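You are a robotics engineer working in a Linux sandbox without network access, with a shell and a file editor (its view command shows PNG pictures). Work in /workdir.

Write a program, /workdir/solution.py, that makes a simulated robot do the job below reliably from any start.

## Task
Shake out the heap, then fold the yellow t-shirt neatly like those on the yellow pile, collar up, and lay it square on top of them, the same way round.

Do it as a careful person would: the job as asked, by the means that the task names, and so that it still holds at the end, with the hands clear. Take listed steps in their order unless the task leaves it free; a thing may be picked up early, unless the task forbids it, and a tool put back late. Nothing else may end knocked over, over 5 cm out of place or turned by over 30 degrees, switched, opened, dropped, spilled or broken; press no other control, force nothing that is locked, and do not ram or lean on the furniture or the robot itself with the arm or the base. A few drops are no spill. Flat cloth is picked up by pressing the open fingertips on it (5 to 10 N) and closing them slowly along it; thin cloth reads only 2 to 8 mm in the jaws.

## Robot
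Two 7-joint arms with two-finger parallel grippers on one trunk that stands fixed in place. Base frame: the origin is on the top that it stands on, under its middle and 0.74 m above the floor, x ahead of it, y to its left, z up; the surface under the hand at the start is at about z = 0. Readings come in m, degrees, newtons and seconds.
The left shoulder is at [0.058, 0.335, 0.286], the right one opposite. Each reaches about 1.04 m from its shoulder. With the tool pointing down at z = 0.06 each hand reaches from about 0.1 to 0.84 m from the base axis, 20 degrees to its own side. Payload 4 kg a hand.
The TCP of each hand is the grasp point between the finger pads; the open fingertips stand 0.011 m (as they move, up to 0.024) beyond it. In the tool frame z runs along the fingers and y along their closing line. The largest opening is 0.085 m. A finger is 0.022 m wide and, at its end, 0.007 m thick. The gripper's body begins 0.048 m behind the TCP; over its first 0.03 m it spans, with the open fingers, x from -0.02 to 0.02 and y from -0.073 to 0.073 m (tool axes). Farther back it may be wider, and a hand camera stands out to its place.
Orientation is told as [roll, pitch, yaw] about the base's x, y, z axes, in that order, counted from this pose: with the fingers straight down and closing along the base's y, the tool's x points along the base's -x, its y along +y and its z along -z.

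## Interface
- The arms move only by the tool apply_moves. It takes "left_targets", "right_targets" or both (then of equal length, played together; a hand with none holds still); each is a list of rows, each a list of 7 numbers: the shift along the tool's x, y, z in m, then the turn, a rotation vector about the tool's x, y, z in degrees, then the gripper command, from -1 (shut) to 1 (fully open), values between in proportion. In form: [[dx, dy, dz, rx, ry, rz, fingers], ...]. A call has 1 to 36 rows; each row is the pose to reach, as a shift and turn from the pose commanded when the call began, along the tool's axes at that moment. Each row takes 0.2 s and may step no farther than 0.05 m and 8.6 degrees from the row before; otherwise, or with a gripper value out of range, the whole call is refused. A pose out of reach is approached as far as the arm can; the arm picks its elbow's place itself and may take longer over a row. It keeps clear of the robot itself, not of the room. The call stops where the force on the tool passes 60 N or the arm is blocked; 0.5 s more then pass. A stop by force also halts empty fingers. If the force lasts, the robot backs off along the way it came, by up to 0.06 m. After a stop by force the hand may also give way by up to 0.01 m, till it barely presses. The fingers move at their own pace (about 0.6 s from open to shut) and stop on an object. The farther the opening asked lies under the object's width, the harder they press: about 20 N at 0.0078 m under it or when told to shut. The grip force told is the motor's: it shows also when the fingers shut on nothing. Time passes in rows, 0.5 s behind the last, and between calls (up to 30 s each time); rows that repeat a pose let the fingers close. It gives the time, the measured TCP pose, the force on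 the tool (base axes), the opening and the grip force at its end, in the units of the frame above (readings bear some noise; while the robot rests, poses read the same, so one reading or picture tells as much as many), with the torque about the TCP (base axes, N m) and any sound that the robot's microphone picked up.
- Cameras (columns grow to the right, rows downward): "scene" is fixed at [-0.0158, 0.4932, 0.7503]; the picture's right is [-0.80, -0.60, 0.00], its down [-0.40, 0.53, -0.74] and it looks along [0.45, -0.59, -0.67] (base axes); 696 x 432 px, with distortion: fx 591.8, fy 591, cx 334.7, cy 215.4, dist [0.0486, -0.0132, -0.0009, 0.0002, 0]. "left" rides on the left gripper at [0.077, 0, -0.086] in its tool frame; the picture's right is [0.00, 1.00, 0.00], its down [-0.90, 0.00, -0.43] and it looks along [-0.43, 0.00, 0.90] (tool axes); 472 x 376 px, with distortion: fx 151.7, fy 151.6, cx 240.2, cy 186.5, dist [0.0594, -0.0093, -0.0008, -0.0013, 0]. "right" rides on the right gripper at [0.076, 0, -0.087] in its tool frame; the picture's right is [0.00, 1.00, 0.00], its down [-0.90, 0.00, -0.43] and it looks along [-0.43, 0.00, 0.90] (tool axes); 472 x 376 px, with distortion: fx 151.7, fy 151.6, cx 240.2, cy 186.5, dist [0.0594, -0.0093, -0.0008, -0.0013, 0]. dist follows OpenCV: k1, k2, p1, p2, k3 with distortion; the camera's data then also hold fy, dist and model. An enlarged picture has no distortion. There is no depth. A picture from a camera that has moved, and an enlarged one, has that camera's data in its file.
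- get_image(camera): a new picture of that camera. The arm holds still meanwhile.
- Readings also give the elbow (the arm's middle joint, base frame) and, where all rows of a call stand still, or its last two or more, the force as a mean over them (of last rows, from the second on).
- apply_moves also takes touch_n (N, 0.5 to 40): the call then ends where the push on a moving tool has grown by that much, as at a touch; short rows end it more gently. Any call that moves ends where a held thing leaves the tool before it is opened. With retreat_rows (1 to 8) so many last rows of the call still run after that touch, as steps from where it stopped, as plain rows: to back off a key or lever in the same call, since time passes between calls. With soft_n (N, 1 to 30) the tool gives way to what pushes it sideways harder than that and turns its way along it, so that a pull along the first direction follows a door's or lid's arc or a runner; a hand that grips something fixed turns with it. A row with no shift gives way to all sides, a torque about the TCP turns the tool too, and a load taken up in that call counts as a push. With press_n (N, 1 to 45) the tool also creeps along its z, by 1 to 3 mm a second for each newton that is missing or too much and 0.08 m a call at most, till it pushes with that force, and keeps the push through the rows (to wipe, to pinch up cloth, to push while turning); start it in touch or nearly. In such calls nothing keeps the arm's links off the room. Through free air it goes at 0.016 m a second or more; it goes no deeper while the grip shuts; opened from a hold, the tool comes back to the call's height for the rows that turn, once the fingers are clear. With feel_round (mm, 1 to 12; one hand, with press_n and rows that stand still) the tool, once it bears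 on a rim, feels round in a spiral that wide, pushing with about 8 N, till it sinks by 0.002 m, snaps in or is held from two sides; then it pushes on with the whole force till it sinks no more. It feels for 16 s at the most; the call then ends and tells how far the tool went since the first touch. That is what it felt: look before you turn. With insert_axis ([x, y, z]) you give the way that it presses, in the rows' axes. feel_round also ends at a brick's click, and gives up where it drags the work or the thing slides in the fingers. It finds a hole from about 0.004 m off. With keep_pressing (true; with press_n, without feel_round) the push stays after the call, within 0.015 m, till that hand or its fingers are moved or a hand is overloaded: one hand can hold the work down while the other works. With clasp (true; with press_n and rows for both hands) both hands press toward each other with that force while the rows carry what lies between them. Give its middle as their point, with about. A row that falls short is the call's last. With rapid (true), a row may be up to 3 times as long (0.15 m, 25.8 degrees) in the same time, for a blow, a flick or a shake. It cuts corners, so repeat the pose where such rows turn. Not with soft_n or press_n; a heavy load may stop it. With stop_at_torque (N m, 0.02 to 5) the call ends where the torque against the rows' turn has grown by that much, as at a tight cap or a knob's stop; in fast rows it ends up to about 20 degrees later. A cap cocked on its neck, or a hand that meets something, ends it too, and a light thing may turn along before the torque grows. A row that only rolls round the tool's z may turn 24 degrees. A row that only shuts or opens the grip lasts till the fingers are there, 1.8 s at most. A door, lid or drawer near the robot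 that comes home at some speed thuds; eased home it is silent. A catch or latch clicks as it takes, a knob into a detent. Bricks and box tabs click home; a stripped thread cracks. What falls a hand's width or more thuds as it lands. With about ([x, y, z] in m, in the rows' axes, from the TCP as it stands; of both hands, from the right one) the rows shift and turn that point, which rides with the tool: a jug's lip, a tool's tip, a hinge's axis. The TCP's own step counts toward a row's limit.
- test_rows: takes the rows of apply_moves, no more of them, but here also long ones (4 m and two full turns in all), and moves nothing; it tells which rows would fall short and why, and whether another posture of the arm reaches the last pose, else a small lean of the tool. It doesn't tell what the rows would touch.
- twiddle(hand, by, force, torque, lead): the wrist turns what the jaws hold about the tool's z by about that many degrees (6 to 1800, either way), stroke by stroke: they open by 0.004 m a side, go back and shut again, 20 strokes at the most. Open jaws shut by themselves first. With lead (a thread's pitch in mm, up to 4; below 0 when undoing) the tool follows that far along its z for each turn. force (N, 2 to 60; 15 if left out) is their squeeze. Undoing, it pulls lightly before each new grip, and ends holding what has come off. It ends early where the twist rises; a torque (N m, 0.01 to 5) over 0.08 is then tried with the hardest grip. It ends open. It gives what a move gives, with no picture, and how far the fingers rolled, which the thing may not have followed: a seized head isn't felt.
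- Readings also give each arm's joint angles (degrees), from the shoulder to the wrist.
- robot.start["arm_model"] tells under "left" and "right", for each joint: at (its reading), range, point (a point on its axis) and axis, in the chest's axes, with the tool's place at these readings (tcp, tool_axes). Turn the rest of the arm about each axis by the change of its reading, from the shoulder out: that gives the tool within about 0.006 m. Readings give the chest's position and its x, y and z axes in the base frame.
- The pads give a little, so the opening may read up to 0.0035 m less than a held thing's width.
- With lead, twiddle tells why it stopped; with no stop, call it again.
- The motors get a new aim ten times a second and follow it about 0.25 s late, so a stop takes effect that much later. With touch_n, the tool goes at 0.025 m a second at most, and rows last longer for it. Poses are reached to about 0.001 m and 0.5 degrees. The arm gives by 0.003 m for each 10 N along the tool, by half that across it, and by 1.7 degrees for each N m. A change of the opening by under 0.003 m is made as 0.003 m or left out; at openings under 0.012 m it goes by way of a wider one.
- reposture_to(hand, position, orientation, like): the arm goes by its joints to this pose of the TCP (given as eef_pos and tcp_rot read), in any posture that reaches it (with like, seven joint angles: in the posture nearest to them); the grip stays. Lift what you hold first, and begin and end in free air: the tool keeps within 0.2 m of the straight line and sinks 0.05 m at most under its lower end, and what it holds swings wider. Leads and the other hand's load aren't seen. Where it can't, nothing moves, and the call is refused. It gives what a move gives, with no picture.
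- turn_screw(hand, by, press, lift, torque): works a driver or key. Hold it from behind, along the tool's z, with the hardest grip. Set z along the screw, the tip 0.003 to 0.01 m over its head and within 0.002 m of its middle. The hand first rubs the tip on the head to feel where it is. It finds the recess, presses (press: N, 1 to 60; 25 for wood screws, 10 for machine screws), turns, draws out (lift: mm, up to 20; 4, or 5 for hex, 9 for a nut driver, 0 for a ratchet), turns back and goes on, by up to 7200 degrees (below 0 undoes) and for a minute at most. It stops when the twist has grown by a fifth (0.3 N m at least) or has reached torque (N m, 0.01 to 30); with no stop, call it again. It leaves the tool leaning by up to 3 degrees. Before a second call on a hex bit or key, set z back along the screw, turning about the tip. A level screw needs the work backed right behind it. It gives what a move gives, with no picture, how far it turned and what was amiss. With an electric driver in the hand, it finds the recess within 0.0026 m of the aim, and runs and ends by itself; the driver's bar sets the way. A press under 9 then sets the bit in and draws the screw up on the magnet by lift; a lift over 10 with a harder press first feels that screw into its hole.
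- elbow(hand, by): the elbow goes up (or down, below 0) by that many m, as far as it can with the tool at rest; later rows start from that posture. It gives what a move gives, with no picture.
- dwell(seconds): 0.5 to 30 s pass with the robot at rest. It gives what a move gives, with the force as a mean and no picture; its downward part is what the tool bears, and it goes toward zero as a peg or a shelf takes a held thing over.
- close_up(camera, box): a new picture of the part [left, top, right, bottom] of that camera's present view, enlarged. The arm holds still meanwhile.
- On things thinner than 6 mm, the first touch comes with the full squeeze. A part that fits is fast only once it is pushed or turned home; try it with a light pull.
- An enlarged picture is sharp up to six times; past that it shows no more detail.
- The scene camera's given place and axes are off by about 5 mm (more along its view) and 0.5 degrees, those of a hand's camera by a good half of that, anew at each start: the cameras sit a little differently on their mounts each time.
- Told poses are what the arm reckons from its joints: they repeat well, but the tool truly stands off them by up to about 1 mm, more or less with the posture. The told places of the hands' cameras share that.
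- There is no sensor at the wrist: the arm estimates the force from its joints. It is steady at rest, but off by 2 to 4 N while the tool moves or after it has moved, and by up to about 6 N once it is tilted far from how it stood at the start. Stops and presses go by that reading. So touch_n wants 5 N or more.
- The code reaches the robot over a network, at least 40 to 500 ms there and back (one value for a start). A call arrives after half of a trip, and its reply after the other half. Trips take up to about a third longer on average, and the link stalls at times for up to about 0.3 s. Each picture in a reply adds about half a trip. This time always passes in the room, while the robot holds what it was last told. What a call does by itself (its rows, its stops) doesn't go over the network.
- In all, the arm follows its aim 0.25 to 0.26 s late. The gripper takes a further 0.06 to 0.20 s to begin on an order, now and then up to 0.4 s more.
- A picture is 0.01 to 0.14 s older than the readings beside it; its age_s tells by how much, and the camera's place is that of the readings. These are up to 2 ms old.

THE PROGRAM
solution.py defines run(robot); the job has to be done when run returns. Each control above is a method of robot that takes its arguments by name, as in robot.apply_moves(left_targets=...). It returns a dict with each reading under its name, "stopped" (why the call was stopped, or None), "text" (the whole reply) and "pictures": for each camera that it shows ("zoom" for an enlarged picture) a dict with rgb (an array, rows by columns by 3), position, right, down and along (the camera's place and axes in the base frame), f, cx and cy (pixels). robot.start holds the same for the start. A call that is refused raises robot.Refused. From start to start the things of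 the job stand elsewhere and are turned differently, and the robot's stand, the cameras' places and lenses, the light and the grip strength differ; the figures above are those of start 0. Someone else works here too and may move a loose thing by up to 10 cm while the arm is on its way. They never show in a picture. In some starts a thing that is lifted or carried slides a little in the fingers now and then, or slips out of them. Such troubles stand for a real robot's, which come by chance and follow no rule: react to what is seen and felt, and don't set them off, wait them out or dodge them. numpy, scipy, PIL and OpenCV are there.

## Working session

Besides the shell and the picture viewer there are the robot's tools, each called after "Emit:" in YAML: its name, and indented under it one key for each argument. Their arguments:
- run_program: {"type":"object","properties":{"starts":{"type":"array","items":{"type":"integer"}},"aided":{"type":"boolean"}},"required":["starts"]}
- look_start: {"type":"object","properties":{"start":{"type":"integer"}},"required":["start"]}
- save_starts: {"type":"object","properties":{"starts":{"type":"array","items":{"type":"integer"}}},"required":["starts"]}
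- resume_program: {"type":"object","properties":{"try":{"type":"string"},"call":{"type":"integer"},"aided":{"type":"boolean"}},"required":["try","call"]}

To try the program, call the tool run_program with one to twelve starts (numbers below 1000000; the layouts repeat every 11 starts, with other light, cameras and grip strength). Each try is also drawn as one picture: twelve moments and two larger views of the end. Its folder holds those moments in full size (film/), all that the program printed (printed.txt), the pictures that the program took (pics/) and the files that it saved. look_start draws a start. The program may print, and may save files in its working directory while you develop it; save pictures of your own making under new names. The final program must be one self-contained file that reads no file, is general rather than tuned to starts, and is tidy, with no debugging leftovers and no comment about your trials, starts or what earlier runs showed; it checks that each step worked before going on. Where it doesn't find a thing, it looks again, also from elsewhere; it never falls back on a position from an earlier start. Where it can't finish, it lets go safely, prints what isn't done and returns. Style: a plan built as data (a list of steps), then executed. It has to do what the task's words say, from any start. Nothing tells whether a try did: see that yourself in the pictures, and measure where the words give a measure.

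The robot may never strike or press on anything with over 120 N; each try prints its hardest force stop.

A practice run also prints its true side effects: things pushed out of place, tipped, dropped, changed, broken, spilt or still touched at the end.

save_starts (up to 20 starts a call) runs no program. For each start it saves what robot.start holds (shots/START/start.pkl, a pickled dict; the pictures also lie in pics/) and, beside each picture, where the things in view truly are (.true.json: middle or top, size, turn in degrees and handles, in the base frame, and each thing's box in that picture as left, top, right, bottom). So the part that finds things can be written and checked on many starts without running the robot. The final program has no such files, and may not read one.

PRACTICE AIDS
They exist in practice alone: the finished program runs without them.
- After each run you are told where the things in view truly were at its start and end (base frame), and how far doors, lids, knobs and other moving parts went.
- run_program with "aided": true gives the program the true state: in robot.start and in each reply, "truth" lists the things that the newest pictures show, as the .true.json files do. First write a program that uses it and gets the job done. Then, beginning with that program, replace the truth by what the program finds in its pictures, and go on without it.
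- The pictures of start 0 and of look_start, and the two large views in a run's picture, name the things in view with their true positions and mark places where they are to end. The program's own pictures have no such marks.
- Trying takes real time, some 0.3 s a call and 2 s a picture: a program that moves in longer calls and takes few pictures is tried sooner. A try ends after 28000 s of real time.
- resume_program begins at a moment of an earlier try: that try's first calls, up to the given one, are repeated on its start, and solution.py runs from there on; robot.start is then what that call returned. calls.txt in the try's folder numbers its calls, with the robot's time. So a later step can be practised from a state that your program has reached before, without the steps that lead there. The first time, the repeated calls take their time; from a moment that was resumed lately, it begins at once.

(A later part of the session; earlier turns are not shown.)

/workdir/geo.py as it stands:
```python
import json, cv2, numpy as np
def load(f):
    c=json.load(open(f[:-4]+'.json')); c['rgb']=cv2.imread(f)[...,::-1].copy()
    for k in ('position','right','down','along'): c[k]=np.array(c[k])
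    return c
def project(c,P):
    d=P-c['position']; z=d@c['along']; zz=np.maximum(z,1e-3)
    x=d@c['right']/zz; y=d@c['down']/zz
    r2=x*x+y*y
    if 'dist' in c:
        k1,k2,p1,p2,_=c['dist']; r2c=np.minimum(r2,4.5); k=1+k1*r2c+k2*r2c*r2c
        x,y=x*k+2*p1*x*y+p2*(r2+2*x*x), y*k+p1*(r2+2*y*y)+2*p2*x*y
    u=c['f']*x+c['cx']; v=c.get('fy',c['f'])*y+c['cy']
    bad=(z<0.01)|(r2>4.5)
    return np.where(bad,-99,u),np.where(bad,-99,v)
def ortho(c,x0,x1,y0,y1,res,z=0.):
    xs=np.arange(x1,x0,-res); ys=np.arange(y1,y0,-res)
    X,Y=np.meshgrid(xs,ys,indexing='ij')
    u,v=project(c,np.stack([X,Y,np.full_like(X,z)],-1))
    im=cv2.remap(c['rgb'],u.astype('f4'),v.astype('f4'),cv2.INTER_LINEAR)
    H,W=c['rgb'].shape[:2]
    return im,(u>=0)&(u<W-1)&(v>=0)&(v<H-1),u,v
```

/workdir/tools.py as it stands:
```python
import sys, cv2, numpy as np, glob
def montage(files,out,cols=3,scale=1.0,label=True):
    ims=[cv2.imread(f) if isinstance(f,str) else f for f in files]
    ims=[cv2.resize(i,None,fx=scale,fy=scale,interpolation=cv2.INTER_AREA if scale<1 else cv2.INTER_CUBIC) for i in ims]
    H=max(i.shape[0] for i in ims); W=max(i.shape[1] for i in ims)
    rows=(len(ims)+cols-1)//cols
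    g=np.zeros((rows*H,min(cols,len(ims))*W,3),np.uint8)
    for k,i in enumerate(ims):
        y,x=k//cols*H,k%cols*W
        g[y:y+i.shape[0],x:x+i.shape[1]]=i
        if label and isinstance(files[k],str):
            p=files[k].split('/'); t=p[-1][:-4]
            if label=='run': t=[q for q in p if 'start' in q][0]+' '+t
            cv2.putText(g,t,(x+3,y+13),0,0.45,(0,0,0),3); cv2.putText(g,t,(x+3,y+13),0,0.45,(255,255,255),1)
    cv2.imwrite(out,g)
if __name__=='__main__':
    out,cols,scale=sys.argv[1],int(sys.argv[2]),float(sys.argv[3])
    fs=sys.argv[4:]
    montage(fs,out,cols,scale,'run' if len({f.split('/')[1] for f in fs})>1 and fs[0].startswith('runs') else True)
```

View /workdir/tmp/a.png

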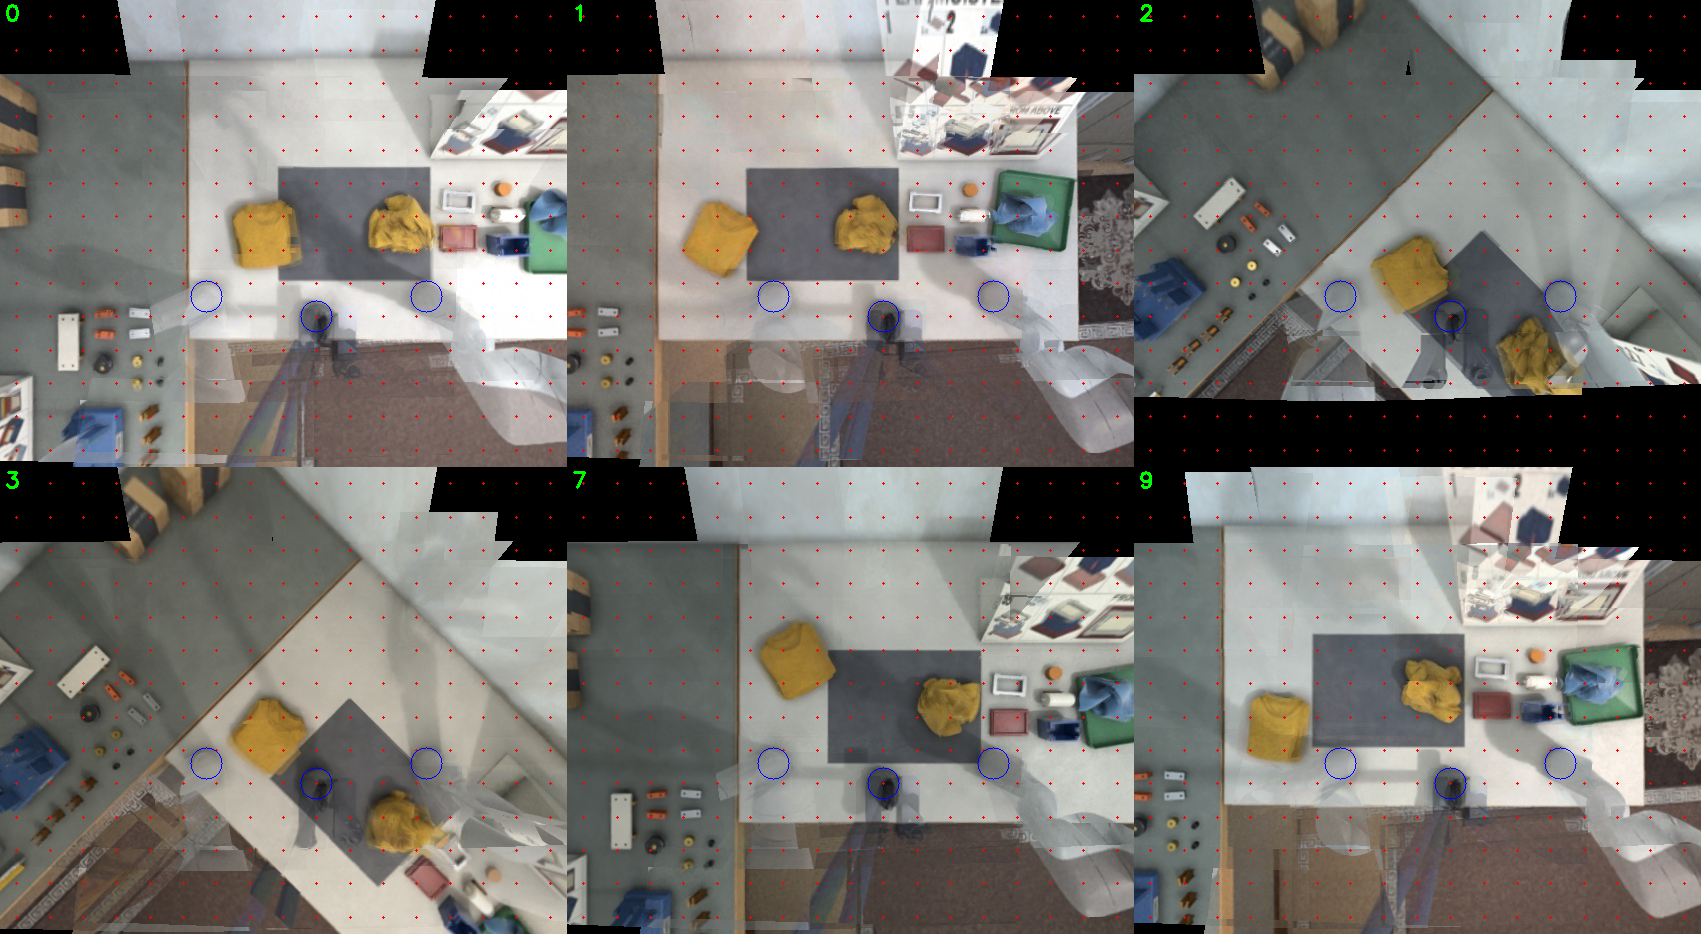

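```bash
cd /workdir
cat > dev.py <<'E'
import time, pickle, os, re, json
import numpy as np, cv2
from scipy.spatial.transform import Rotation as Rot, Slerp
R0=np.diag([-1.,1.,-1.])
START=int((re.findall(r'start(\d+)',os.getcwd()) or [0])[0])
def log(*a):
    with open('log.txt','a') as f: print(*a,file=f)
def rpy(r,p,y): return Rot.from_euler('xyz',[r,p,y],degrees=True).as_matrix()@R0
def V(*a): return np.array(a,float)
def project(c,P):
    d=P-c['position']; z=d@c['along']; zz=np.maximum(z,1e-3)
    x=d@c['right']/zz; y=d@c['down']/zz
    r2=x*x+y*y
    if 'dist' in c:
        k1,k2,p1,p2,_=c['dist']; r2c=np.minimum(r2,4.5); k=1+k1*r2c+k2*r2c*r2c
        x,y=x*k+2*p1*x*y+p2*(r2+2*x*x), y*k+p1*(r2+2*y*y)+2*p2*x*y
    u=c['f']*x+c['cx']; v=c.get('fy',c['f'])*y+c['cy']
    bad=(z<0.01)|(r2>4.5)
    return np.where(bad,-99,u),np.where(bad,-99,v)
def yellow(rgb):
    h=cv2.cvtColor(rgb,cv2.COLOR_RGB2HSV)
    return (h[...,0]>=15)&(h[...,0]<=32)&(h[...,1]>120)&(h[...,2]>35)
class Rig:
    def __init__(s,robot):
        s.robot=robot; s.last=robot.start
        s.grip={h:1. if s.last[h+'_gripper_width']>0.04 else -1. for h in ('left','right')}
    def pose(s,h): return np.array(s.last[h+'_eef_pos']), rpy(*s.last[h+'_tcp_rot'])
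    def width(s,h): return s.last[h+'_gripper_width']
    def rows(s,tracks,**kw):
        """tracks: hand -> list of (p,R,g), one per row"""
        n=len(next(iter(tracks.values())))
        for i in range(0,n,36):
            args={}
            for h,tr in tracks.items():
                p0,Ra=s.pose(h)
                args[h+'_targets']=[[float(v) for v in (*(Ra.T@(p-p0)),*np.degrees(Rot.from_matrix(Ra.T@R).as_rotvec()),g)] for p,R,g in tr[i:i+36]]
                s.grip[h]=tr[i:i+36][-1][2]
            t=time.time()
            s.last=s.robot.apply_moves(**args,**kw)
            extra=[l for l in s.last['text'].split('\n') if not re.match(r'(time_s|left|right|chest)',l)]
            log('  rows',min(36,n-i),kw,'real',round(time.time()-t,1),'t',s.last['time_s'],s.last['stopped'],extra,[(h[0],s.last[h+'_eef_pos'],'err',round(float(np.linalg.norm(s.pose(h)[0]-tracks[h][i:i+36][-1][0])),3),s.last[h+'_wrist_force'],s.last[h+'_gripper_width']) for h in tracks])
            if s.last['stopped']: break
        return s.last
    def move(s,step=0.045,turn=8,hold=0,**kw):
        """left/right: list of waypoints (p,R,g); None keeps"""
        ways={h:kw.pop(h) for h in ('left','right') if h in kw}
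        ways={h:[w] if isinstance(w,tuple) else w for h,w in ways.items()}
        cur={h:(*s.pose(h),s.grip[h]) for h in ways}; tracks={h:[] for h in ways}
        for k in range(len(next(iter(ways.values())))):
            goal={h:tuple(c if g is None else (np.array(g,float) if i<2 else g) for i,(c,g) in enumerate(zip(cur[h],ways[h][k]))) for h in ways}
            n=1
            for h in ways:
                n=max(n,int(np.ceil(np.linalg.norm(goal[h][0]-cur[h][0])/step)),int(np.ceil(np.degrees(Rot.from_matrix(cur[h][1].T@goal[h][1]).magnitude())/turn)))
            for h in ways:
                (p0,Ra,g0),(p,R,g)=cur[h],goal[h]; rv=Rot.from_matrix(Ra.T@R).as_rotvec()
                tracks[h]+=[(p0+(p-p0)*j/n,Ra@Rot.from_rotvec(rv*j/n).as_matrix(),g) for j in range(1,n+1)]
            cur=goal
        for h in ways: tracks[h]+=[tracks[h][-1]]*hold
        return s.rows(tracks,**kw)
    def look(s,c,box=None):
        a=s.robot.get_image(camera=c) if box is None else s.robot.close_up(camera=c,box=box)
        s.truth=None
        for t in a.get('truth',[]):
            if t['name']=='yellow t-shirt': s.truth=t; log('  truth',t['own_corners'],t['neck'],t['lies_open'],t['top_z'])
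        return a['pictures'][c if box is None else 'zoom']
    def pinch(s,spots,opening=0.04,force=7,slow=5,z0=0.03):
        """spots: hand -> (xy,yaw)"""
        g=opening/0.085*2-1
        s.move(**{h:[(V(*xy,0.10),rpy(0,0,yaw),g),(V(*xy,z0),None,g)] for h,(xy,yaw) in spots.items()})
        for h in spots:
            p,R=s.pose(h)
            s.rows({h:[(p,R,g)]*6+[(p,R,g+(-1-g)*j/slow) for j in range(1,slow+1)]+[(p,R,-1)]*2},press_n=force)
    def shake(s,hands,amp,n=3):
        tr={}
        for h in hands:
            p,R=s.pose(h); g=s.grip[h]
            tr[h]=[(p+amp*k,R,g) for k in [1,0]*n+[0]]
        s.rows(tr,rapid=True)
def cloth_points(c,x0,x1,y0,y1,res=0.002,z=0.003):
    X,Y=np.meshgrid(np.arange(x0,x1,res),np.arange(y0,y1,res),indexing='ij')
    u,v=project(c,np.stack([X,Y,np.full_like(X,z)],-1))
    m=yellow(cv2.remap(c['rgb'],u.astype('f4'),v.astype('f4'),cv2.INTER_LINEAR)).astype('u1')
    m=cv2.morphologyEx(m,cv2.MORPH_OPEN,np.ones((3,3)))
    n,lab,st,_=cv2.connectedComponentsWithStats(m)
    k=1+np.argmax(st[1:,4])
    return np.stack([X[lab==k],Y[lab==k]],-1)
E
cat > solution.py <<'E'
import sys; sys.path.insert(0,'/workdir')
from dev import *
def run(robot):
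    r=Rig(robot)
    t=[t for t in robot.start['truth'] if t['name']=='yellow t-shirt'][0]
    c=V(*t['centre']); Y=-0.07
    var=START//11
    r.move(left=(V(0.35,0.3,0.35),rpy(0,0,0),1),right=[(V(c[0],c[1],0.16),rpy(0,0,0),0.3)])
    r.move(right=(V(c[0],c[1],0.06 if var else 0.07),None,0.3))
    r.move(right=(None,None,-1),hold=3)
    r.move(right=[(V(c[0],c[1],0.3),None,-1),(V(0.5,Y,0.45),rpy(0,-20,0),-1)])
    r.shake(['right'],V(0,0,-0.08))
    r.look('left'); r.look('scene')
    def tip(h):
        r.move(**{h:(V(0.52,Y+(0.2 if h=='left' else -0.15),0.3),rpy(-20 if h=='left' else 20,20,0),1)})
        P=cloth_points(r.look(h),0.3,0.72,-0.27,0.14)
        r.look('scene')
        e=P[np.argmax(P[:,0])]
        near=P[np.linalg.norm(P-e,axis=1)<0.035].mean(0)
        log('tip',e,near)
        return near
    # lay the tail
    r.move(right=[(V(0.55,Y,0.33),rpy(0,-20,0),-1),(V(0.25,Y,0.06),rpy(0,0,0),-1)])
    p=tip('left')
    r.pinch({'left':(p,0)},opening=0.05 if var else 0.035)
    r.move(right=[(None,None,1),(V(0.25,-0.25,0.3),None,1)],hold=0)
    r.move(left=[(V(*p,0.3),rpy(0,-20,0),-1),(V(0.45,Y,0.7),rpy(0,-60,0),-1)])
    r.shake(['left'],V(0,0,-0.08))
    r.look('right'); r.look('scene')
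    r.move(left=[(V(0.58,Y,0.58),rpy(0,-60,0),-1),(V(0.22,Y+0.1,0.2),rpy(0,0,0),-1)])
    p=tip('right')
    r.pinch({'right':(p,0)},opening=0.05 if var else 0.035)
    r.move(right=[(V(*p,0.2),rpy(0,0,0),-1),(V(0.45,Y-0.17,0.45),rpy(0,0,0),-1)],left=[(V(0.25,Y+0.12,0.3),None,-1),(V(0.45,Y+0.17,0.45),rpy(0,0,0),-1)])
    r.look('left');r.look('scene')
    for k in range(10):
        a,b=r.pose('left')[0],r.pose('right')[0]
        r.move(left=(a+V(0,0.012,0),None,-1),right=(b-V(0,0.012,0),None,-1),hold=2)
        f=r.last['right_wrist_force'][1]-r.last['left_wrist_force'][1]
        log('span',a[1]-b[1]+0.024,f)
        if f>10: break
    r.shake(['left','right'],V(0,0,-0.06),2)
    r.look('left');r.look('scene')
    a,b=r.pose('left')[0],r.pose('right')[0]
    w=(a[1]-b[1])/2-0.01
    r.move(left=[(V(0.3,0.0+w,0.36),None,-1),(V(0.56,0.0+w,0.04),None,-1)],right=[(V(0.3,0.0-w,0.36),None,-1),(V(0.56,0.0-w,0.04),None,-1)])
    r.move(left=(None,None,0),right=(None,None,0),hold=2)
    r.move(left=[(V(0.56,w,0.2),None,1),(V(0.45,0.3,0.4),rpy(0,25,0),1)],right=[(V(0.56,-w,0.2),None,1),(V(0.5,0,0.4),rpy(0,25,0),1)])
    r.look('right',[110,70,370,270])
E
```

```text
(no output)
```

Emit:
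run_program:
  starts: [7,8,10,18,19,21]
  aided: true

```text
start 7: the program ran to its end; ended at 81 s after 36 calls; force stops 0; side effects: none; picture: runs/005_start7/film.png
truly, at the start (base frame, m): yellow t-shirt middle [0.243, -0.181, 0.03], its own corners (two of the hem, then the upper outer ends) [[0.262, -0.237, 0.002], [0.196, -0.246, 0.002], [0.163, -0.185, 0.002], [0.27, -0.156, 0.001]], the middle of its top edge [0.191, -0.183, 0.038], 20% lying open; folded yellow t-shirt middle [0.373, 0.265, 0.03], turned -59.0 degrees; folded yellow t-shirt middle [0.364, 0.265, 0.01], turned -62.0 degrees
truly, at the end (base frame, m): yellow t-shirt middle [0.504, -0.036, 0.013], its own corners (two of the hem, then the upper outer ends) [[0.61, 0.168, 0.006], [0.42, 0.089, 0.002], [0.448, -0.189, 0.008], [0.396, -0.014, 0.004]], the middle of its top edge [0.537, -0.192, 0.002], 41% lying open; folded yellow t-shirt middle [0.373, 0.265, 0.03], turned -59.0 degrees; folded yellow t-shirt middle [0.364, 0.265, 0.01], turned -62.0 degrees

start 8: the program ran to its end; ended at 81 s after 35 calls; force stops 0; side effects: none; picture: runs/005_start8/film.png
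truly, at the start (base frame, m): yellow t-shirt middle [0.223, -0.199, 0.03], its own corners (two of the hem, then the upper outer ends) [[0.204, -0.144, 0.002], [0.27, -0.134, 0.002], [0.302, -0.195, 0.002], [0.196, -0.224, 0.001]], the middle of its top edge [0.275, -0.197, 0.038], 21% lying open; folded yellow t-shirt middle [0.315, 0.254, 0.03], turned -70.0 degrees; folded yellow t-shirt middle [0.307, 0.26, 0.01], turned -73.0 degrees
truly, at the end (base frame, m): yellow t-shirt middle [0.536, -0.056, 0.017], its own corners (two of the hem, then the upper outer ends) [[0.596, 0.094, 0.023], [0.594, 0.11, 0.015], [0.585, -0.168, 0.028], [0.428, -0.1, 0.001]], the middle of its top edge [0.561, -0.159, 0.008], 33% lying open; folded yellow t-shirt middle [0.315, 0.254, 0.03], turned -70.0 degrees; folded yellow t-shirt middle [0.307, 0.26, 0.01], turned -73.0 degrees

start 10: the program ran to its end; ended at 77 s after 44 calls; force stops 2, the hardest at 60 N; side effects: moistener leaflet was pushed out of place; picture: runs/005_start10/film.png
truly, at the start (base frame, m): yellow t-shirt middle [0.228, -0.189, 0.035], its own corners (two of the hem, then the upper outer ends) [[0.207, -0.1, 0.015], [0.194, -0.184, 0.002], [0.156, -0.259, 0.001], [0.318, -0.15, 0.004]], the middle of its top edge [0.269, -0.275, 0.004], 22% lying open; folded yellow t-shirt middle [0.361, 0.22, 0.03], turned -83.0 degrees; folded yellow t-shirt middle [0.355, 0.227, 0.01], turned -85.0 degrees; moistener leaflet middle [0.521, -0.495, 0.133], turned -90.0 degrees
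truly, at the end (base frame, m): yellow t-shirt middle [0.325, -0.088, 0.02], its own corners (two of the hem, then the upper outer ends) [[0.301, -0.034, 0.002], [0.28, -0.138, 0.002], [0.426, -0.132, 0.001], [0.364, 0.001, 0.001]], the middle of its top edge [0.449, -0.022, 0.014], 29% lying open; folded yellow t-shirt middle [0.361, 0.22, 0.03], turned -83.0 degrees; folded yellow t-shirt middle [0.355, 0.227, 0.01], turned -85.0 degrees

start 18: the program ran to its end; ended at 74 s after 38 calls; force stops 0; side effects: none; picture: runs/005_start18/film.png
truly, at the start (base frame, m): yellow t-shirt middle [0.243, -0.181, 0.03], its own corners (two of the hem, then the upper outer ends) [[0.262, -0.237, 0.002], [0.196, -0.246, 0.002], [0.163, -0.185, 0.002], [0.27, -0.156, 0.001]], the middle of its top edge [0.191, -0.183, 0.038], 20% lying open; folded yellow t-shirt middle [0.373, 0.265, 0.03], turned -59.0 degrees; folded yellow t-shirt middle [0.364, 0.265, 0.01], turned -62.0 degrees
truly, at the end (base frame, m): yellow t-shirt middle [0.497, -0.023, 0.011], its own corners (two of the hem, then the upper outer ends) [[0.556, 0.189, 0.005], [0.469, 0.003, 0.008], [0.578, -0.219, 0.008], [0.411, 0.089, 0.001]], the middle of its top edge [0.383, -0.127, 0.005], 55% lying open; folded yellow t-shirt middle [0.373, 0.265, 0.03], turned -59.0 degrees; folded yellow t-shirt middle [0.364, 0.265, 0.01], turned -62.0 degrees

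start 19: the program ran to its end; ended at 72 s after 35 calls; force stops 0; side effects: none; picture: runs/005_start19/film.png
truly, at the start (base frame, m): yellow t-shirt middle [0.223, -0.199, 0.03], its own corners (two of the hem, then the upper outer ends) [[0.204, -0.144, 0.002], [0.27, -0.134, 0.002], [0.303, -0.195, 0.002], [0.196, -0.224, 0.001]], the middle of its top edge [0.275, -0.197, 0.038], 21% lying open; folded yellow t-shirt middle [0.314, 0.254, 0.03], turned -70.0 degrees; folded yellow t-shirt middle [0.306, 0.26, 0.01], turned -73.0 degrees
truly, at the end (base frame, m): yellow t-shirt middle [0.518, -0.014, 0.016], its own corners (two of the hem, then the upper outer ends) [[0.56, 0.141, 0.037], [0.551, 0.185, 0.002], [0.409, 0.012, 0.002], [0.486, -0.153, 0.003]], the middle of its top edge [0.557, -0.144, 0.002], 33% lying open; folded yellow t-shirt middle [0.314, 0.254, 0.03], turned -70.0 degrees; folded yellow t-shirt middle [0.306, 0.26, 0.01], turned -73.0 degrees

start 21: the program ran to its end; ended at 100 s after 44 calls; force stops 0; side effects: none; picture: runs/005_start21/film.png
truly, at the start (base frame, m): yellow t-shirt middle [0.228, -0.189, 0.035], its own corners (two of the hem, then the upper outer ends) [[0.207, -0.1, 0.015], [0.194, -0.184, 0.002], [0.156, -0.259, 0.001], [0.318, -0.15, 0.004]], the middle of its top edge [0.269, -0.275, 0.004], 22% lying open; folded yellow t-shirt middle [0.361, 0.22, 0.03], turned -83.0 degrees; folded yellow t-shirt middle [0.355, 0.227, 0.01], turned -85.0 degrees; steel collar middle [0.298, -0.37, 0.006], turned -94.0 degrees; moistener leaflet middle [0.521, -0.495, 0.133], turned -90.0 degrees; moistener foot middle [0.188, -0.37, 0.008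], turned -90.0 degrees
truly, at the end (base frame, m): yellow t-shirt middle [0.419, 0.061, 0.019], its own corners (two of the hem, then the upper outer ends) [[0.308, 0.006, 0.002], [0.287, 0.03, 0.002], [0.45, 0.028, 0.001], [0.464, 0.07, 0.01]], the middle of its top edge [0.566, 0.107, 0.008], 30% lying open; folded yellow t-shirt middle [0.363, 0.215, 0.03], turned -85.0 degrees; folded yellow t-shirt middle [0.355, 0.216, 0.01], turned -86.0 degrees
```

```bash
cd /workdir; cut -c1-330 runs/005_start18/log.txt; python3 tools.py tmp/a.png 3 1 runs/005_start{7,8,10,18,19,21}/pics/*zoom.png
```

```text
  rows 7 {} real 1.0 t 2.1 None [] [('l', [0.3497, 0.3003, 0.3502], 'err', 0.0, [1.2, 1.1, 0.5], 0.0851), ('r', [0.2426, -0.1809, 0.1602], 'err', 0.0, [0.2, 0.4, 1.9], 0.0552)]
  rows 3 {} real 3.4 t 3.4 None [] [('r', [0.2424, -0.1812, 0.06], 'err', 0.001, [0.3, 0.1, 1.0], 0.0552)]
  rows 4 {} real 19.9 t 7.0 None [] [('r', [0.2422, -0.1811, 0.0604], 'err', 0.0, [0.2, 0.3, 1.1], 0.0045)]
  rows 14 {} real 20.1 t 10.4 None [] [('r', [0.5013, -0.0696, 0.4491], 'err', 0.002, [-0.3, 0.9, -2.8], 0.004)]
  rows 7 {'rapid': True} real 11.9 t 12.9 None [] [('r', [0.5008, -0.0704, 0.4501], 'err', 0.001, [0.2, -0.9, -1.3], 0.004)]
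  truth [[0.531, -0.089, 0.2], [0.522, -0.137, 0.27], [0.477, -0.103, 0.316], [0.497, -0.054, 0.207]] [0.454, -0.096, 0.401] 0.13 0.445
  truth [[0.531, -0.09, 0.2], [0.526, -0.136, 0.27], [0.478, -0.103, 0.316], [0.494, -0.055, 0.207]] [0.455, -0.097, 0.401] 0.14 0.444
  rows 12 {} real 21.9 t 16.2 None [] [('r', [0.2491, -0.0702, 0.0603], 'err', 0.001, [0.1, -0.2, 0.1], 0.004)]
  rows 6 {} real 11.7 t 18.3 None [] [('l', [0.5206, 0.1295, 0.2989], 'err', 0.001, [0.1, -0.8, 1.7], 0.0851)]
  truth [[0.486, -0.063, 0.004], [0.382, -0.145, 0.002], [0.319, -0.107, 0.001], [0.412, -0.048, 0.001]] [0.207, -0.101, 0.018] 0.3 0.07
  truth [[0.486, -0.063, 0.004], [0.382, -0.145, 0.002], [0.319, -0.107, 0.001], [0.412, -0.048, 0.001]] [0.207, -0.101, 0.018] 0.3 0.07
tip [ 0.51 -0.05] [ 0.49203989 -0.05271225]
  rows 9 {} real 13.5 t 20.8 None [] [('l', [0.4911, -0.0527, 0.0305], 'err', 0.001, [1.1, -0.6, 0.0], 0.0504)]
  rows 13 {'press_n': 7} real 53.8 t 29.4 None [] [('l', [0.4922, -0.053, 0.026], 'err', 0.005, [1.8, -1.0, 6.8], 0.0045)]
  rows 8 {} real 14.7 t 32.4 None [] [('r', [0.2508, -0.2494, 0.3001], 'err', 0.001, [0.6, 0.0, -1.2], 0.0851)]
  rows 16 {} real 17.3 t 36.4 None [] [('l', [0.454, -0.0698, 0.6951], 'err', 0.006, [2.2, 1.0, -2.4], 0.0045)]
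  rows 7 {'rapid': True} real 17.6 t 40.2 None [] [('l', [0.4542, -0.0696, 0.6956], 'err', 0.001, [1.2, 0.7, -0.6], 0.0045)]
  truth [[0.466, -0.071, 0.681], [0.568, -0.066, 0.506], [0.518, -0.097, 0.285], [0.476, -0.011, 0.399]] [0.416, -0.029, 0.299] 0.15 0.71
  truth [[0.466, -0.071, 0.681], [0.569, -0.068, 0.506], [0.52, -0.098, 0.286], [0.477, -0.012, 0.399]] [0.418, -0.03, 0.299] 0.15 0.71
  rows 16 {} real 14.0 t 44.2 None [] [('l', [0.2197, 0.031, 0.1998], 'err', 0.001, [0.8, -0.6, -0.6], 0.0045)]
  rows 7 {} real 9.9 t 46.9 None [] [('r', [0.5193, -0.2188, 0.3006], 'err', 0.002, [1.7, 0.4, -0.8], 0.0851)]
  truth [[0.213, 0.03, 0.182], [0.314, 0.029, 0.04], [0.435, -0.067, 0.006], [0.349, 0.027, 0.04]] [0.337, 0.019, 0.001] 0.24 0.195
  truth [[0.213, 0.03, 0.182], [0.314, 0.029, 0.04], [0.435, -0.067, 0.006], [0.349, 0.027, 0.04]] [0.337, 0.019, 0.001] 0.24 0.195
tip [ 0.43  -0.078] [ 0.4128     -0.06911333]
  rows 9 {} real 11.7 t 50.2 None [] [('r', [0.4143, -0.0699, 0.0282], 'err', 0.002, [-0.4, 1.1, 1.7], 0.0499)]
  rows 13 {'press_n': 7} real 20.2 t 55.1 None [] [('r', [0.4157, -0.068, 0.0261], 'err', 0.003, [-0.7, 1.4, 6.9], 0.004)]
  rows 11 {} real 16.4 t 57.9 None [] [('l', [0.4498, 0.0984, 0.4502], 'err', 0.002, [0.4, 0.4, -0.7], 0.0045), ('r', [0.4494, -0.2404, 0.4473], 'err', 0.003, [-0.4, 1.5, -0.9], 0.004)]
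  truth [[0.443, 0.097, 0.432], [0.434, -0.09, 0.358], [0.467, -0.241, 0.431], [0.44, 0.039, 0.168]] [0.436, -0.179, 0.245] 0.21 0.449
  truth [[0.443, 0.097, 0.432], [0.447, -0.091, 0.357], [0.467, -0.241, 0.431], [0.435, 0.04, 0.167]] [0.433, -0.178, 0.245] 0.21 0.449
  rows 3 {} real 6.4 t 59.8 None [] [('l', [0.45, 0.1108, 0.45], 'err', 0.0, [0.1, -0.9, -0.5], 0.0035), ('r', [0.4492, -0.2511, 0.4464], 'err', 0.002, [-0.6, 1.8, -0.2], 0.004)]
span 0.3628 2.7
  rows 3 {} real 4.5 t 60.9 None [] [('l', [0.4498, 0.1222, 0.45], 'err', 0.001, [2.3, -3.4, 0.4], 0.004), ('r', [0.4494, -0.2637, 0.4471], 'err', 0.001, [0.3, 2.3, -1.5], 0.004)]
span 0.3859 5.699999999999999
  rows 3 {} real 4.5 t 62.1 None [] [('l', [0.4495, 0.1334, 0.4498], 'err', 0.001, [1.1, -3.4, -0.4], 0.0035), ('r', [0.4489, -0.2747, 0.4474], 'err', 0.001, [0.2, 3.4, -1.1], 0.004)]
span 0.40990000000000004 6.8
  rows 3 {} real 5.1 t 63.3 None [] [('l', [0.4495, 0.1434, 0.4499], 'err', 0.002, [0.3, -7.6, -0.8], 0.004), ('r', [0.4491, -0.2852, 0.4475], 'err', 0.002, [-0.1, 7.2, 0.3], 0.004)]
span 0.43210000000000004 14.8
  rows 5 {'rapid': True} real 9.3 t 64.9 None [] [('l', [0.4494, 0.1445, 0.4505], 'err', 0.001, [-0.3, -7.2, -1.2], 0.004), ('r', [0.449, -0.2848, 0.447], 'err', 0.001, [0.8, 7.2, -0.3], 0.004)]
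  truth [[0.443, 0.143, 0.433], [0.441, -0.039, 0.334], [0.467, -0.285, 0.431], [0.448, 0.035, 0.198]] [0.417, -0.181, 0.262] 0.18 0.451
  truth [[0.443, 0.143, 0.433], [0.444, -0.038, 0.333], [0.467, -0.285, 0.431], [0.446, 0.035, 0.198]] [0.415, -0.181, 0.262] 0.18 0.451
  rows 15 {} real 18.7 t 69.1 None [] [('l', [0.5594, 0.2078, 0.0402], 'err', 0.003, [1.7, -4.0, 0.7], 0.004), ('r', [0.559, -0.207, 0.0394], 'err', 0.003, [0.1, 4.9, 0.2], 0.004)]
  rows 3 {} real 7.4 t 71.1 None [] [('l', [0.5596, 0.2077, 0.0407], 'err', 0.001, [0.2, 0.4, 0.2], 0.0429), ('r', [0.5594, -0.207, 0.0396], 'err', 0.0, [1.0, 0.2, 1.3], 0.0429)]
  rows 11 {} real 6.2 t 73.9 None [] [('l', [0.4672, 0.2865, 0.3721], 'err', 0.035, [0.0, 1.0, 0.3], 0.0851), ('r', [0.5166, -0.0596, 0.3431], 'err', 0.084, [1.0, 0.6, 0.3], 0.0851)]
  truth [[0.556, 0.189, 0.005], [0.469, 0.003, 0.008], [0.578, -0.219, 0.008], [0.411, 0.089, 0.001]] [0.383, -0.127, 0.005] 0.55 0.036
```

View /workdir/tmp/a.png

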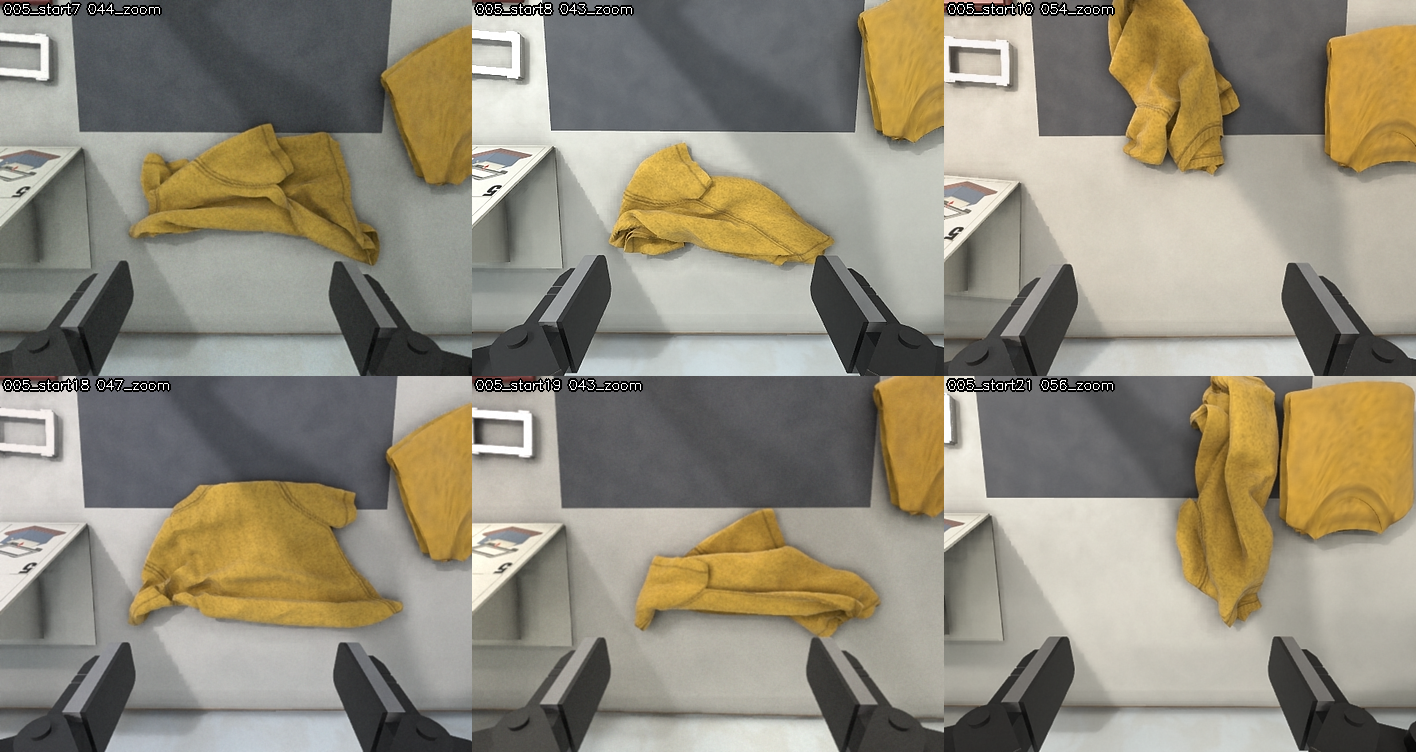

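View /workdir/runs/005_start18/film.png

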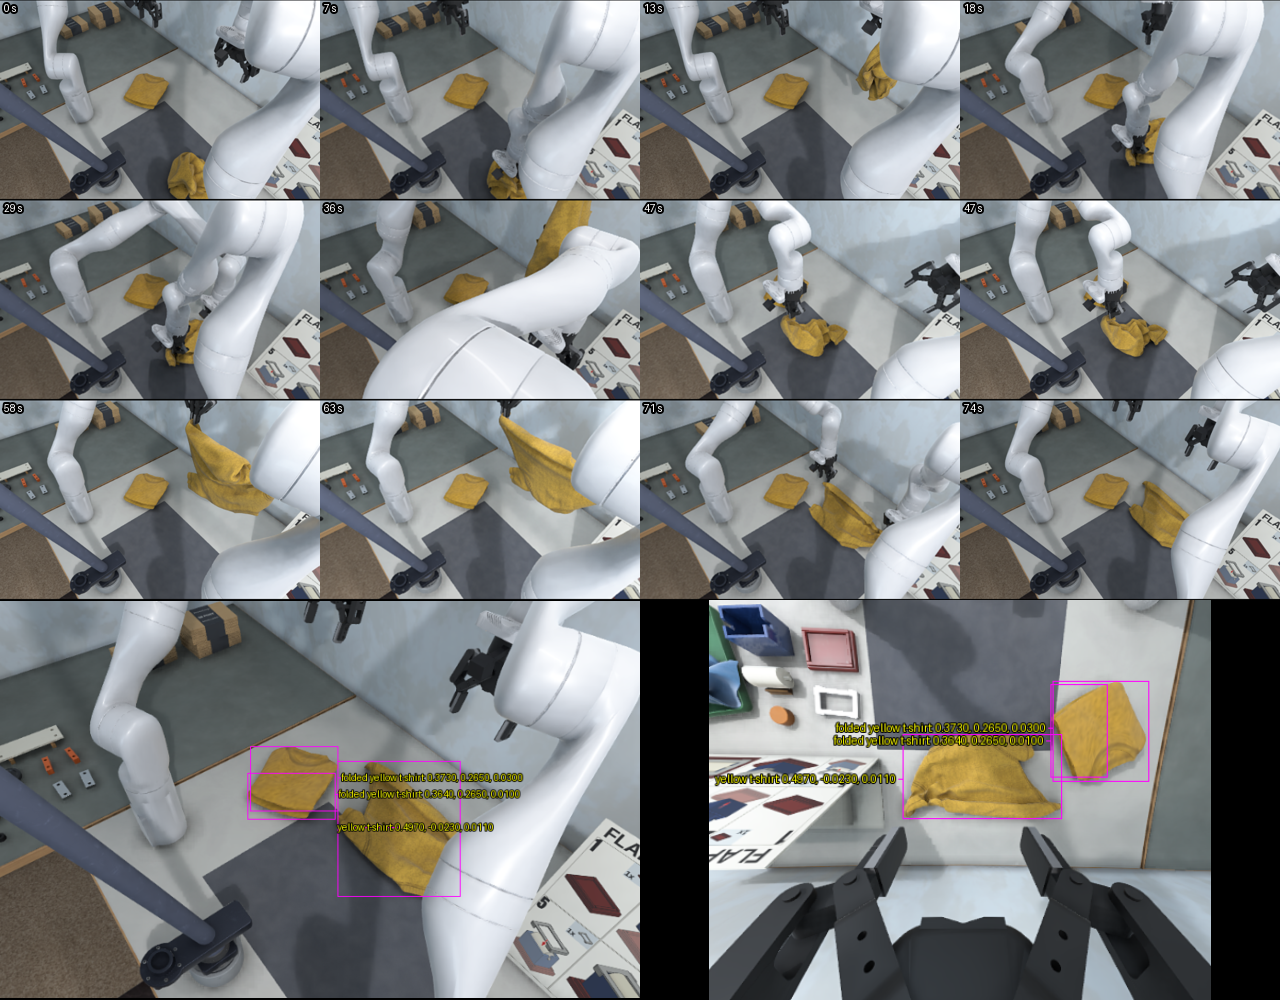

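```bash
cd /workdir; tail -3 runs/005_start7/calls.txt; grep -n "Traceback\|stopped\|blocked\|force" runs/005_start10/log.txt | cut -c1-400 | head; cat > solution.py <<'E'
import sys; sys.path.insert(0,'/workdir')
from dev import *
def run(robot):
    r=Rig(robot)
    r.look('right')
    a,b=[V(*p[:2]) for p in r.truth['own_corners'][:2]]
    c=V(*r.truth['centre'][:2])
    ins=lambda p:p+(c-p)/np.linalg.norm(c-p)*0.012
    r.move(left=(V(*a,0.2),rpy(0,0,0),1),right=(V(*b,0.2)+V(0,-0.05,0),rpy(0,0,0),1))
    r.pinch({'left':(ins(a),0),'right':(ins(b),0)},opening=0.045)
    r.move(left=[(V(*a,0.2),None,-1),(V(0.3,0.03,0.45),None,-1)],right=[(V(*b,0.2),None,-1),(V(0.3,-0.15,0.45),None,-1)])
    for k in range(10):
        a,b=r.pose('left')[0],r.pose('right')[0]
        r.move(left=(a+V(0,0.008,0),None,-1),right=(b-V(0,0.008,0),None,-1),hold=2)
        f=r.last['right_wrist_force'][1]-r.last['left_wrist_force'][1]
        log('span',a[1]-b[1]+0.016,f)
        if f>8: break
    r.shake(['left','right'],V(0.08,0,-0.03),2)
    r.look('left');r.look('scene')
    a,b=r.pose('left')[0],r.pose('right')[0]
    w=(a[1]-b[1])/2-0.006; Y=-0.06
    way=lambda y:[(V(0.2,y,0.40),None,-1),(V(0.56,y,0.04),None,-1),(V(0.62,y,0.035),None,-1)]
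    r.move(left=way(Y+w),right=way(Y-w))
    r.move(left=(None,None,0),right=(None,None,0),hold=2)
    r.move(left=[(V(0.6,Y+w,0.2),None,1),(V(0.45,0.3,0.3),rpy(0,0,0),1)],right=[(V(0.6,Y-w,0.2),None,1),(V(0.45,Y,0.32),rpy(0,15,0),1)])
    r.look('right'); r.look('right',[110,50,370,260]);r.look('right',[190,70,290,150])
E
```

```text
34 76.9 s apply_moves
35 80.4 s apply_moves
36 80.6 s close_up
25:  rows 9 {} real 1.7 t 43.3 stopped in row 8 (right hand): the force on the tool passed its limit at 60 N (the readings are from after the stop); the commanded pose is now the measured one ['stops so far: 1, the hardest at 60 N', 'stopped in row 8 (right hand): the force on the tool passed its limit at 60 N (the readings are from after the stop); the commanded pose is now the measured one'] [('
53:  rows 15 {} real 5.0 t 71.2 stopped in row 15 (right hand): the force on the tool passed its limit at 60 N (the readings are from after the stop); the commanded pose is now the measured one ['stops so far: 2, the hardest at 60 N', 'stopped in row 15 (right hand): the force on the tool passed its limit at 60 N (the readings are from after the stop); the commanded pose is now the measured one'] 
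```

Emit:
resume_program:
  try: "005_start7"
  call: 36
  aided: true

```text
start 7: the program ran to its end; ended at 115 s after 17 calls; force stops 0; side effects: none; picture: runs/006_start7/film.png
truly, at the start (base frame, m): yellow t-shirt middle [0.243, -0.181, 0.03], its own corners (two of the hem, then the upper outer ends) [[0.262, -0.237, 0.002], [0.196, -0.246, 0.002], [0.163, -0.185, 0.002], [0.27, -0.156, 0.001]], the middle of its top edge [0.191, -0.183, 0.038], 20% lying open; folded yellow t-shirt middle [0.373, 0.265, 0.03], turned -59.0 degrees; folded yellow t-shirt middle [0.364, 0.265, 0.01], turned -62.0 degrees
truly, at the end (base frame, m): yellow t-shirt middle [0.479, -0.106, 0.007], its own corners (two of the hem, then the upper outer ends) [[0.641, 0.066, 0.008], [0.619, -0.145, 0.012], [0.409, -0.295, 0.011], [0.342, 0.06, 0.004]], the middle of its top edge [0.316, -0.149, 0.002], 78% lying open; folded yellow t-shirt middle [0.373, 0.265, 0.03], turned -59.0 degrees; folded yellow t-shirt middle [0.364, 0.265, 0.01], turned -62.0 degrees
```

```bash
cd /workdir; cut -c1-260 runs/006_start7/log.txt; ls runs/006_start7/pics; python3 tools.py tmp/a.png 2 1.8 runs/006_start7/pics/*zoom.png
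```

```text
  truth [[0.61, 0.168, 0.006], [0.42, 0.089, 0.002], [0.448, -0.189, 0.008], [0.396, -0.014, 0.004]] [0.537, -0.192, 0.002] 0.41 0.042
  rows 6 {} real 1.2 t 83.7 None [] [('l', [0.6111, 0.1702, 0.2017], 'err', 0.003, [0.4, -1.8, 1.5], 0.0853), ('r', [0.4191, 0.0386, 0.2009], 'err', 0.001, [-0.9, 1.1, 0.2], 0.0853)]
  rows 5 {} real 2.1 t 85.5 None [] [('l', [0.6042, 0.1569, 0.0291], 'err', 0.001, [-0.7, -2.7, 0.6], 0.0452), ('r', [0.4266, 0.0795, 0.0294], 'err', 0.001, [-0.1, 0.1, 0.8], 0.0452)]
  rows 13 {'press_n': 7} real 14.3 t 90.0 None [] [('l', [0.6053, 0.1566, 0.0255], 'err', 0.004, [-1.3, -2.2, 7.0], 0.0037)]
  rows 13 {'press_n': 7} real 16.3 t 94.1 None [] [('r', [0.4285, 0.079, 0.0263], 'err', 0.004, [-1.0, -0.9, 6.4], 0.0044)]
  rows 14 {} real 14.7 t 98.3 None [] [('l', [0.298, 0.0293, 0.4459], 'err', 0.005, [0.6, -1.7, 0.2], 0.0037), ('r', [0.3014, -0.149, 0.4484], 'err', 0.002, [-0.6, -0.7, 0.3], 0.0044)]
  rows 3 {} real 4.9 t 100.4 None [] [('l', [0.2983, 0.0361, 0.4452], 'err', 0.001, [0.8, -3.3, 0.7], 0.0037), ('r', [0.3011, -0.1574, 0.4485], 'err', 0.001, [-0.6, 0.3, 0.4], 0.0044)]
span 0.19429999999999997 3.5999999999999996
  rows 3 {} real 3.7 t 101.7 None [] [('l', [0.2983, 0.0443, 0.4454], 'err', 0.0, [0.7, -5.4, 1.1], 0.0037), ('r', [0.3009, -0.1648, 0.4484], 'err', 0.001, [-1.6, 3.1, -0.9], 0.0044)]
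span 0.20950000000000002 8.5
  rows 5 {'rapid': True} real 5.7 t 103.4 None [] [('l', [0.2977, 0.0441, 0.4456], 'err', 0.001, [4.1, -4.7, -0.5], 0.0037), ('r', [0.3005, -0.1649, 0.4483], 'err', 0.0, [-1.2, 2.1, -0.1], 0.0044)]
  truth [[0.303, 0.045, 0.429], [0.299, -0.165, 0.424], [0.28, -0.214, 0.139], [0.255, 0.075, 0.145]] [0.275, -0.107, 0.082] 0.15 0.446
  truth [[0.303, 0.045, 0.429], [0.299, -0.165, 0.424], [0.307, -0.204, 0.134], [0.262, 0.067, 0.144]] [0.32, -0.098, 0.08] 0.16 0.446
  rows 17 {} real 14.6 t 108.3 None [] [('l', [0.6212, 0.0389, 0.0352], 'err', 0.001, [0.5, -0.9, 1.2], 0.0037), ('r', [0.6214, -0.16, 0.0349], 'err', 0.002, [-1.4, 1.2, 1.1], 0.0041)]
  rows 3 {} real 4.8 t 110.0 None [] [('l', [0.6213, 0.0392, 0.0355], 'err', 0.0, [0.7, -1.8, 0.5], 0.0428), ('r', [0.6211, -0.16, 0.035], 'err', 0.0, [0.2, -0.3, 0.2], 0.0422)]
  rows 12 {} real 6.4 t 113.9 None [] [('l', [0.45, 0.2991, 0.3003], 'err', 0.001, [-1.2, -1.7, 1.7], 0.0847), ('r', [0.4494, -0.061, 0.3199], 'err', 0.001, [-1.5, -0.4, 0.2], 0.0853)]
  truth [[0.641, 0.066, 0.008], [0.619, -0.145, 0.012], [0.409, -0.295, 0.011], [0.342, 0.06, 0.004]] [0.316, -0.149, 0.002] 0.78 0.035
  truth [[0.641, 0.066, 0.008], [0.619, -0.145, 0.012], [0.409, -0.295, 0.011], [0.342, 0.06, 0.004]] [0.316, -0.149, 0.002] 0.78 0.035
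  truth [[0.641, 0.066, 0.008], [0.619, -0.145, 0.012], [0.409, -0.295, 0.011], [0.342, 0.06, 0.004]] [0.316, -0.149, 0.002] 0.78 0.035
048_zoom.json
048_zoom.png
049_right.json
049_right.png
061_left.json
061_left.png
062_scene.json
062_scene.png
067_right.json
067_right.png
068_zoom.json
068_zoom.png
069_zoom.json
069_zoom.png
```

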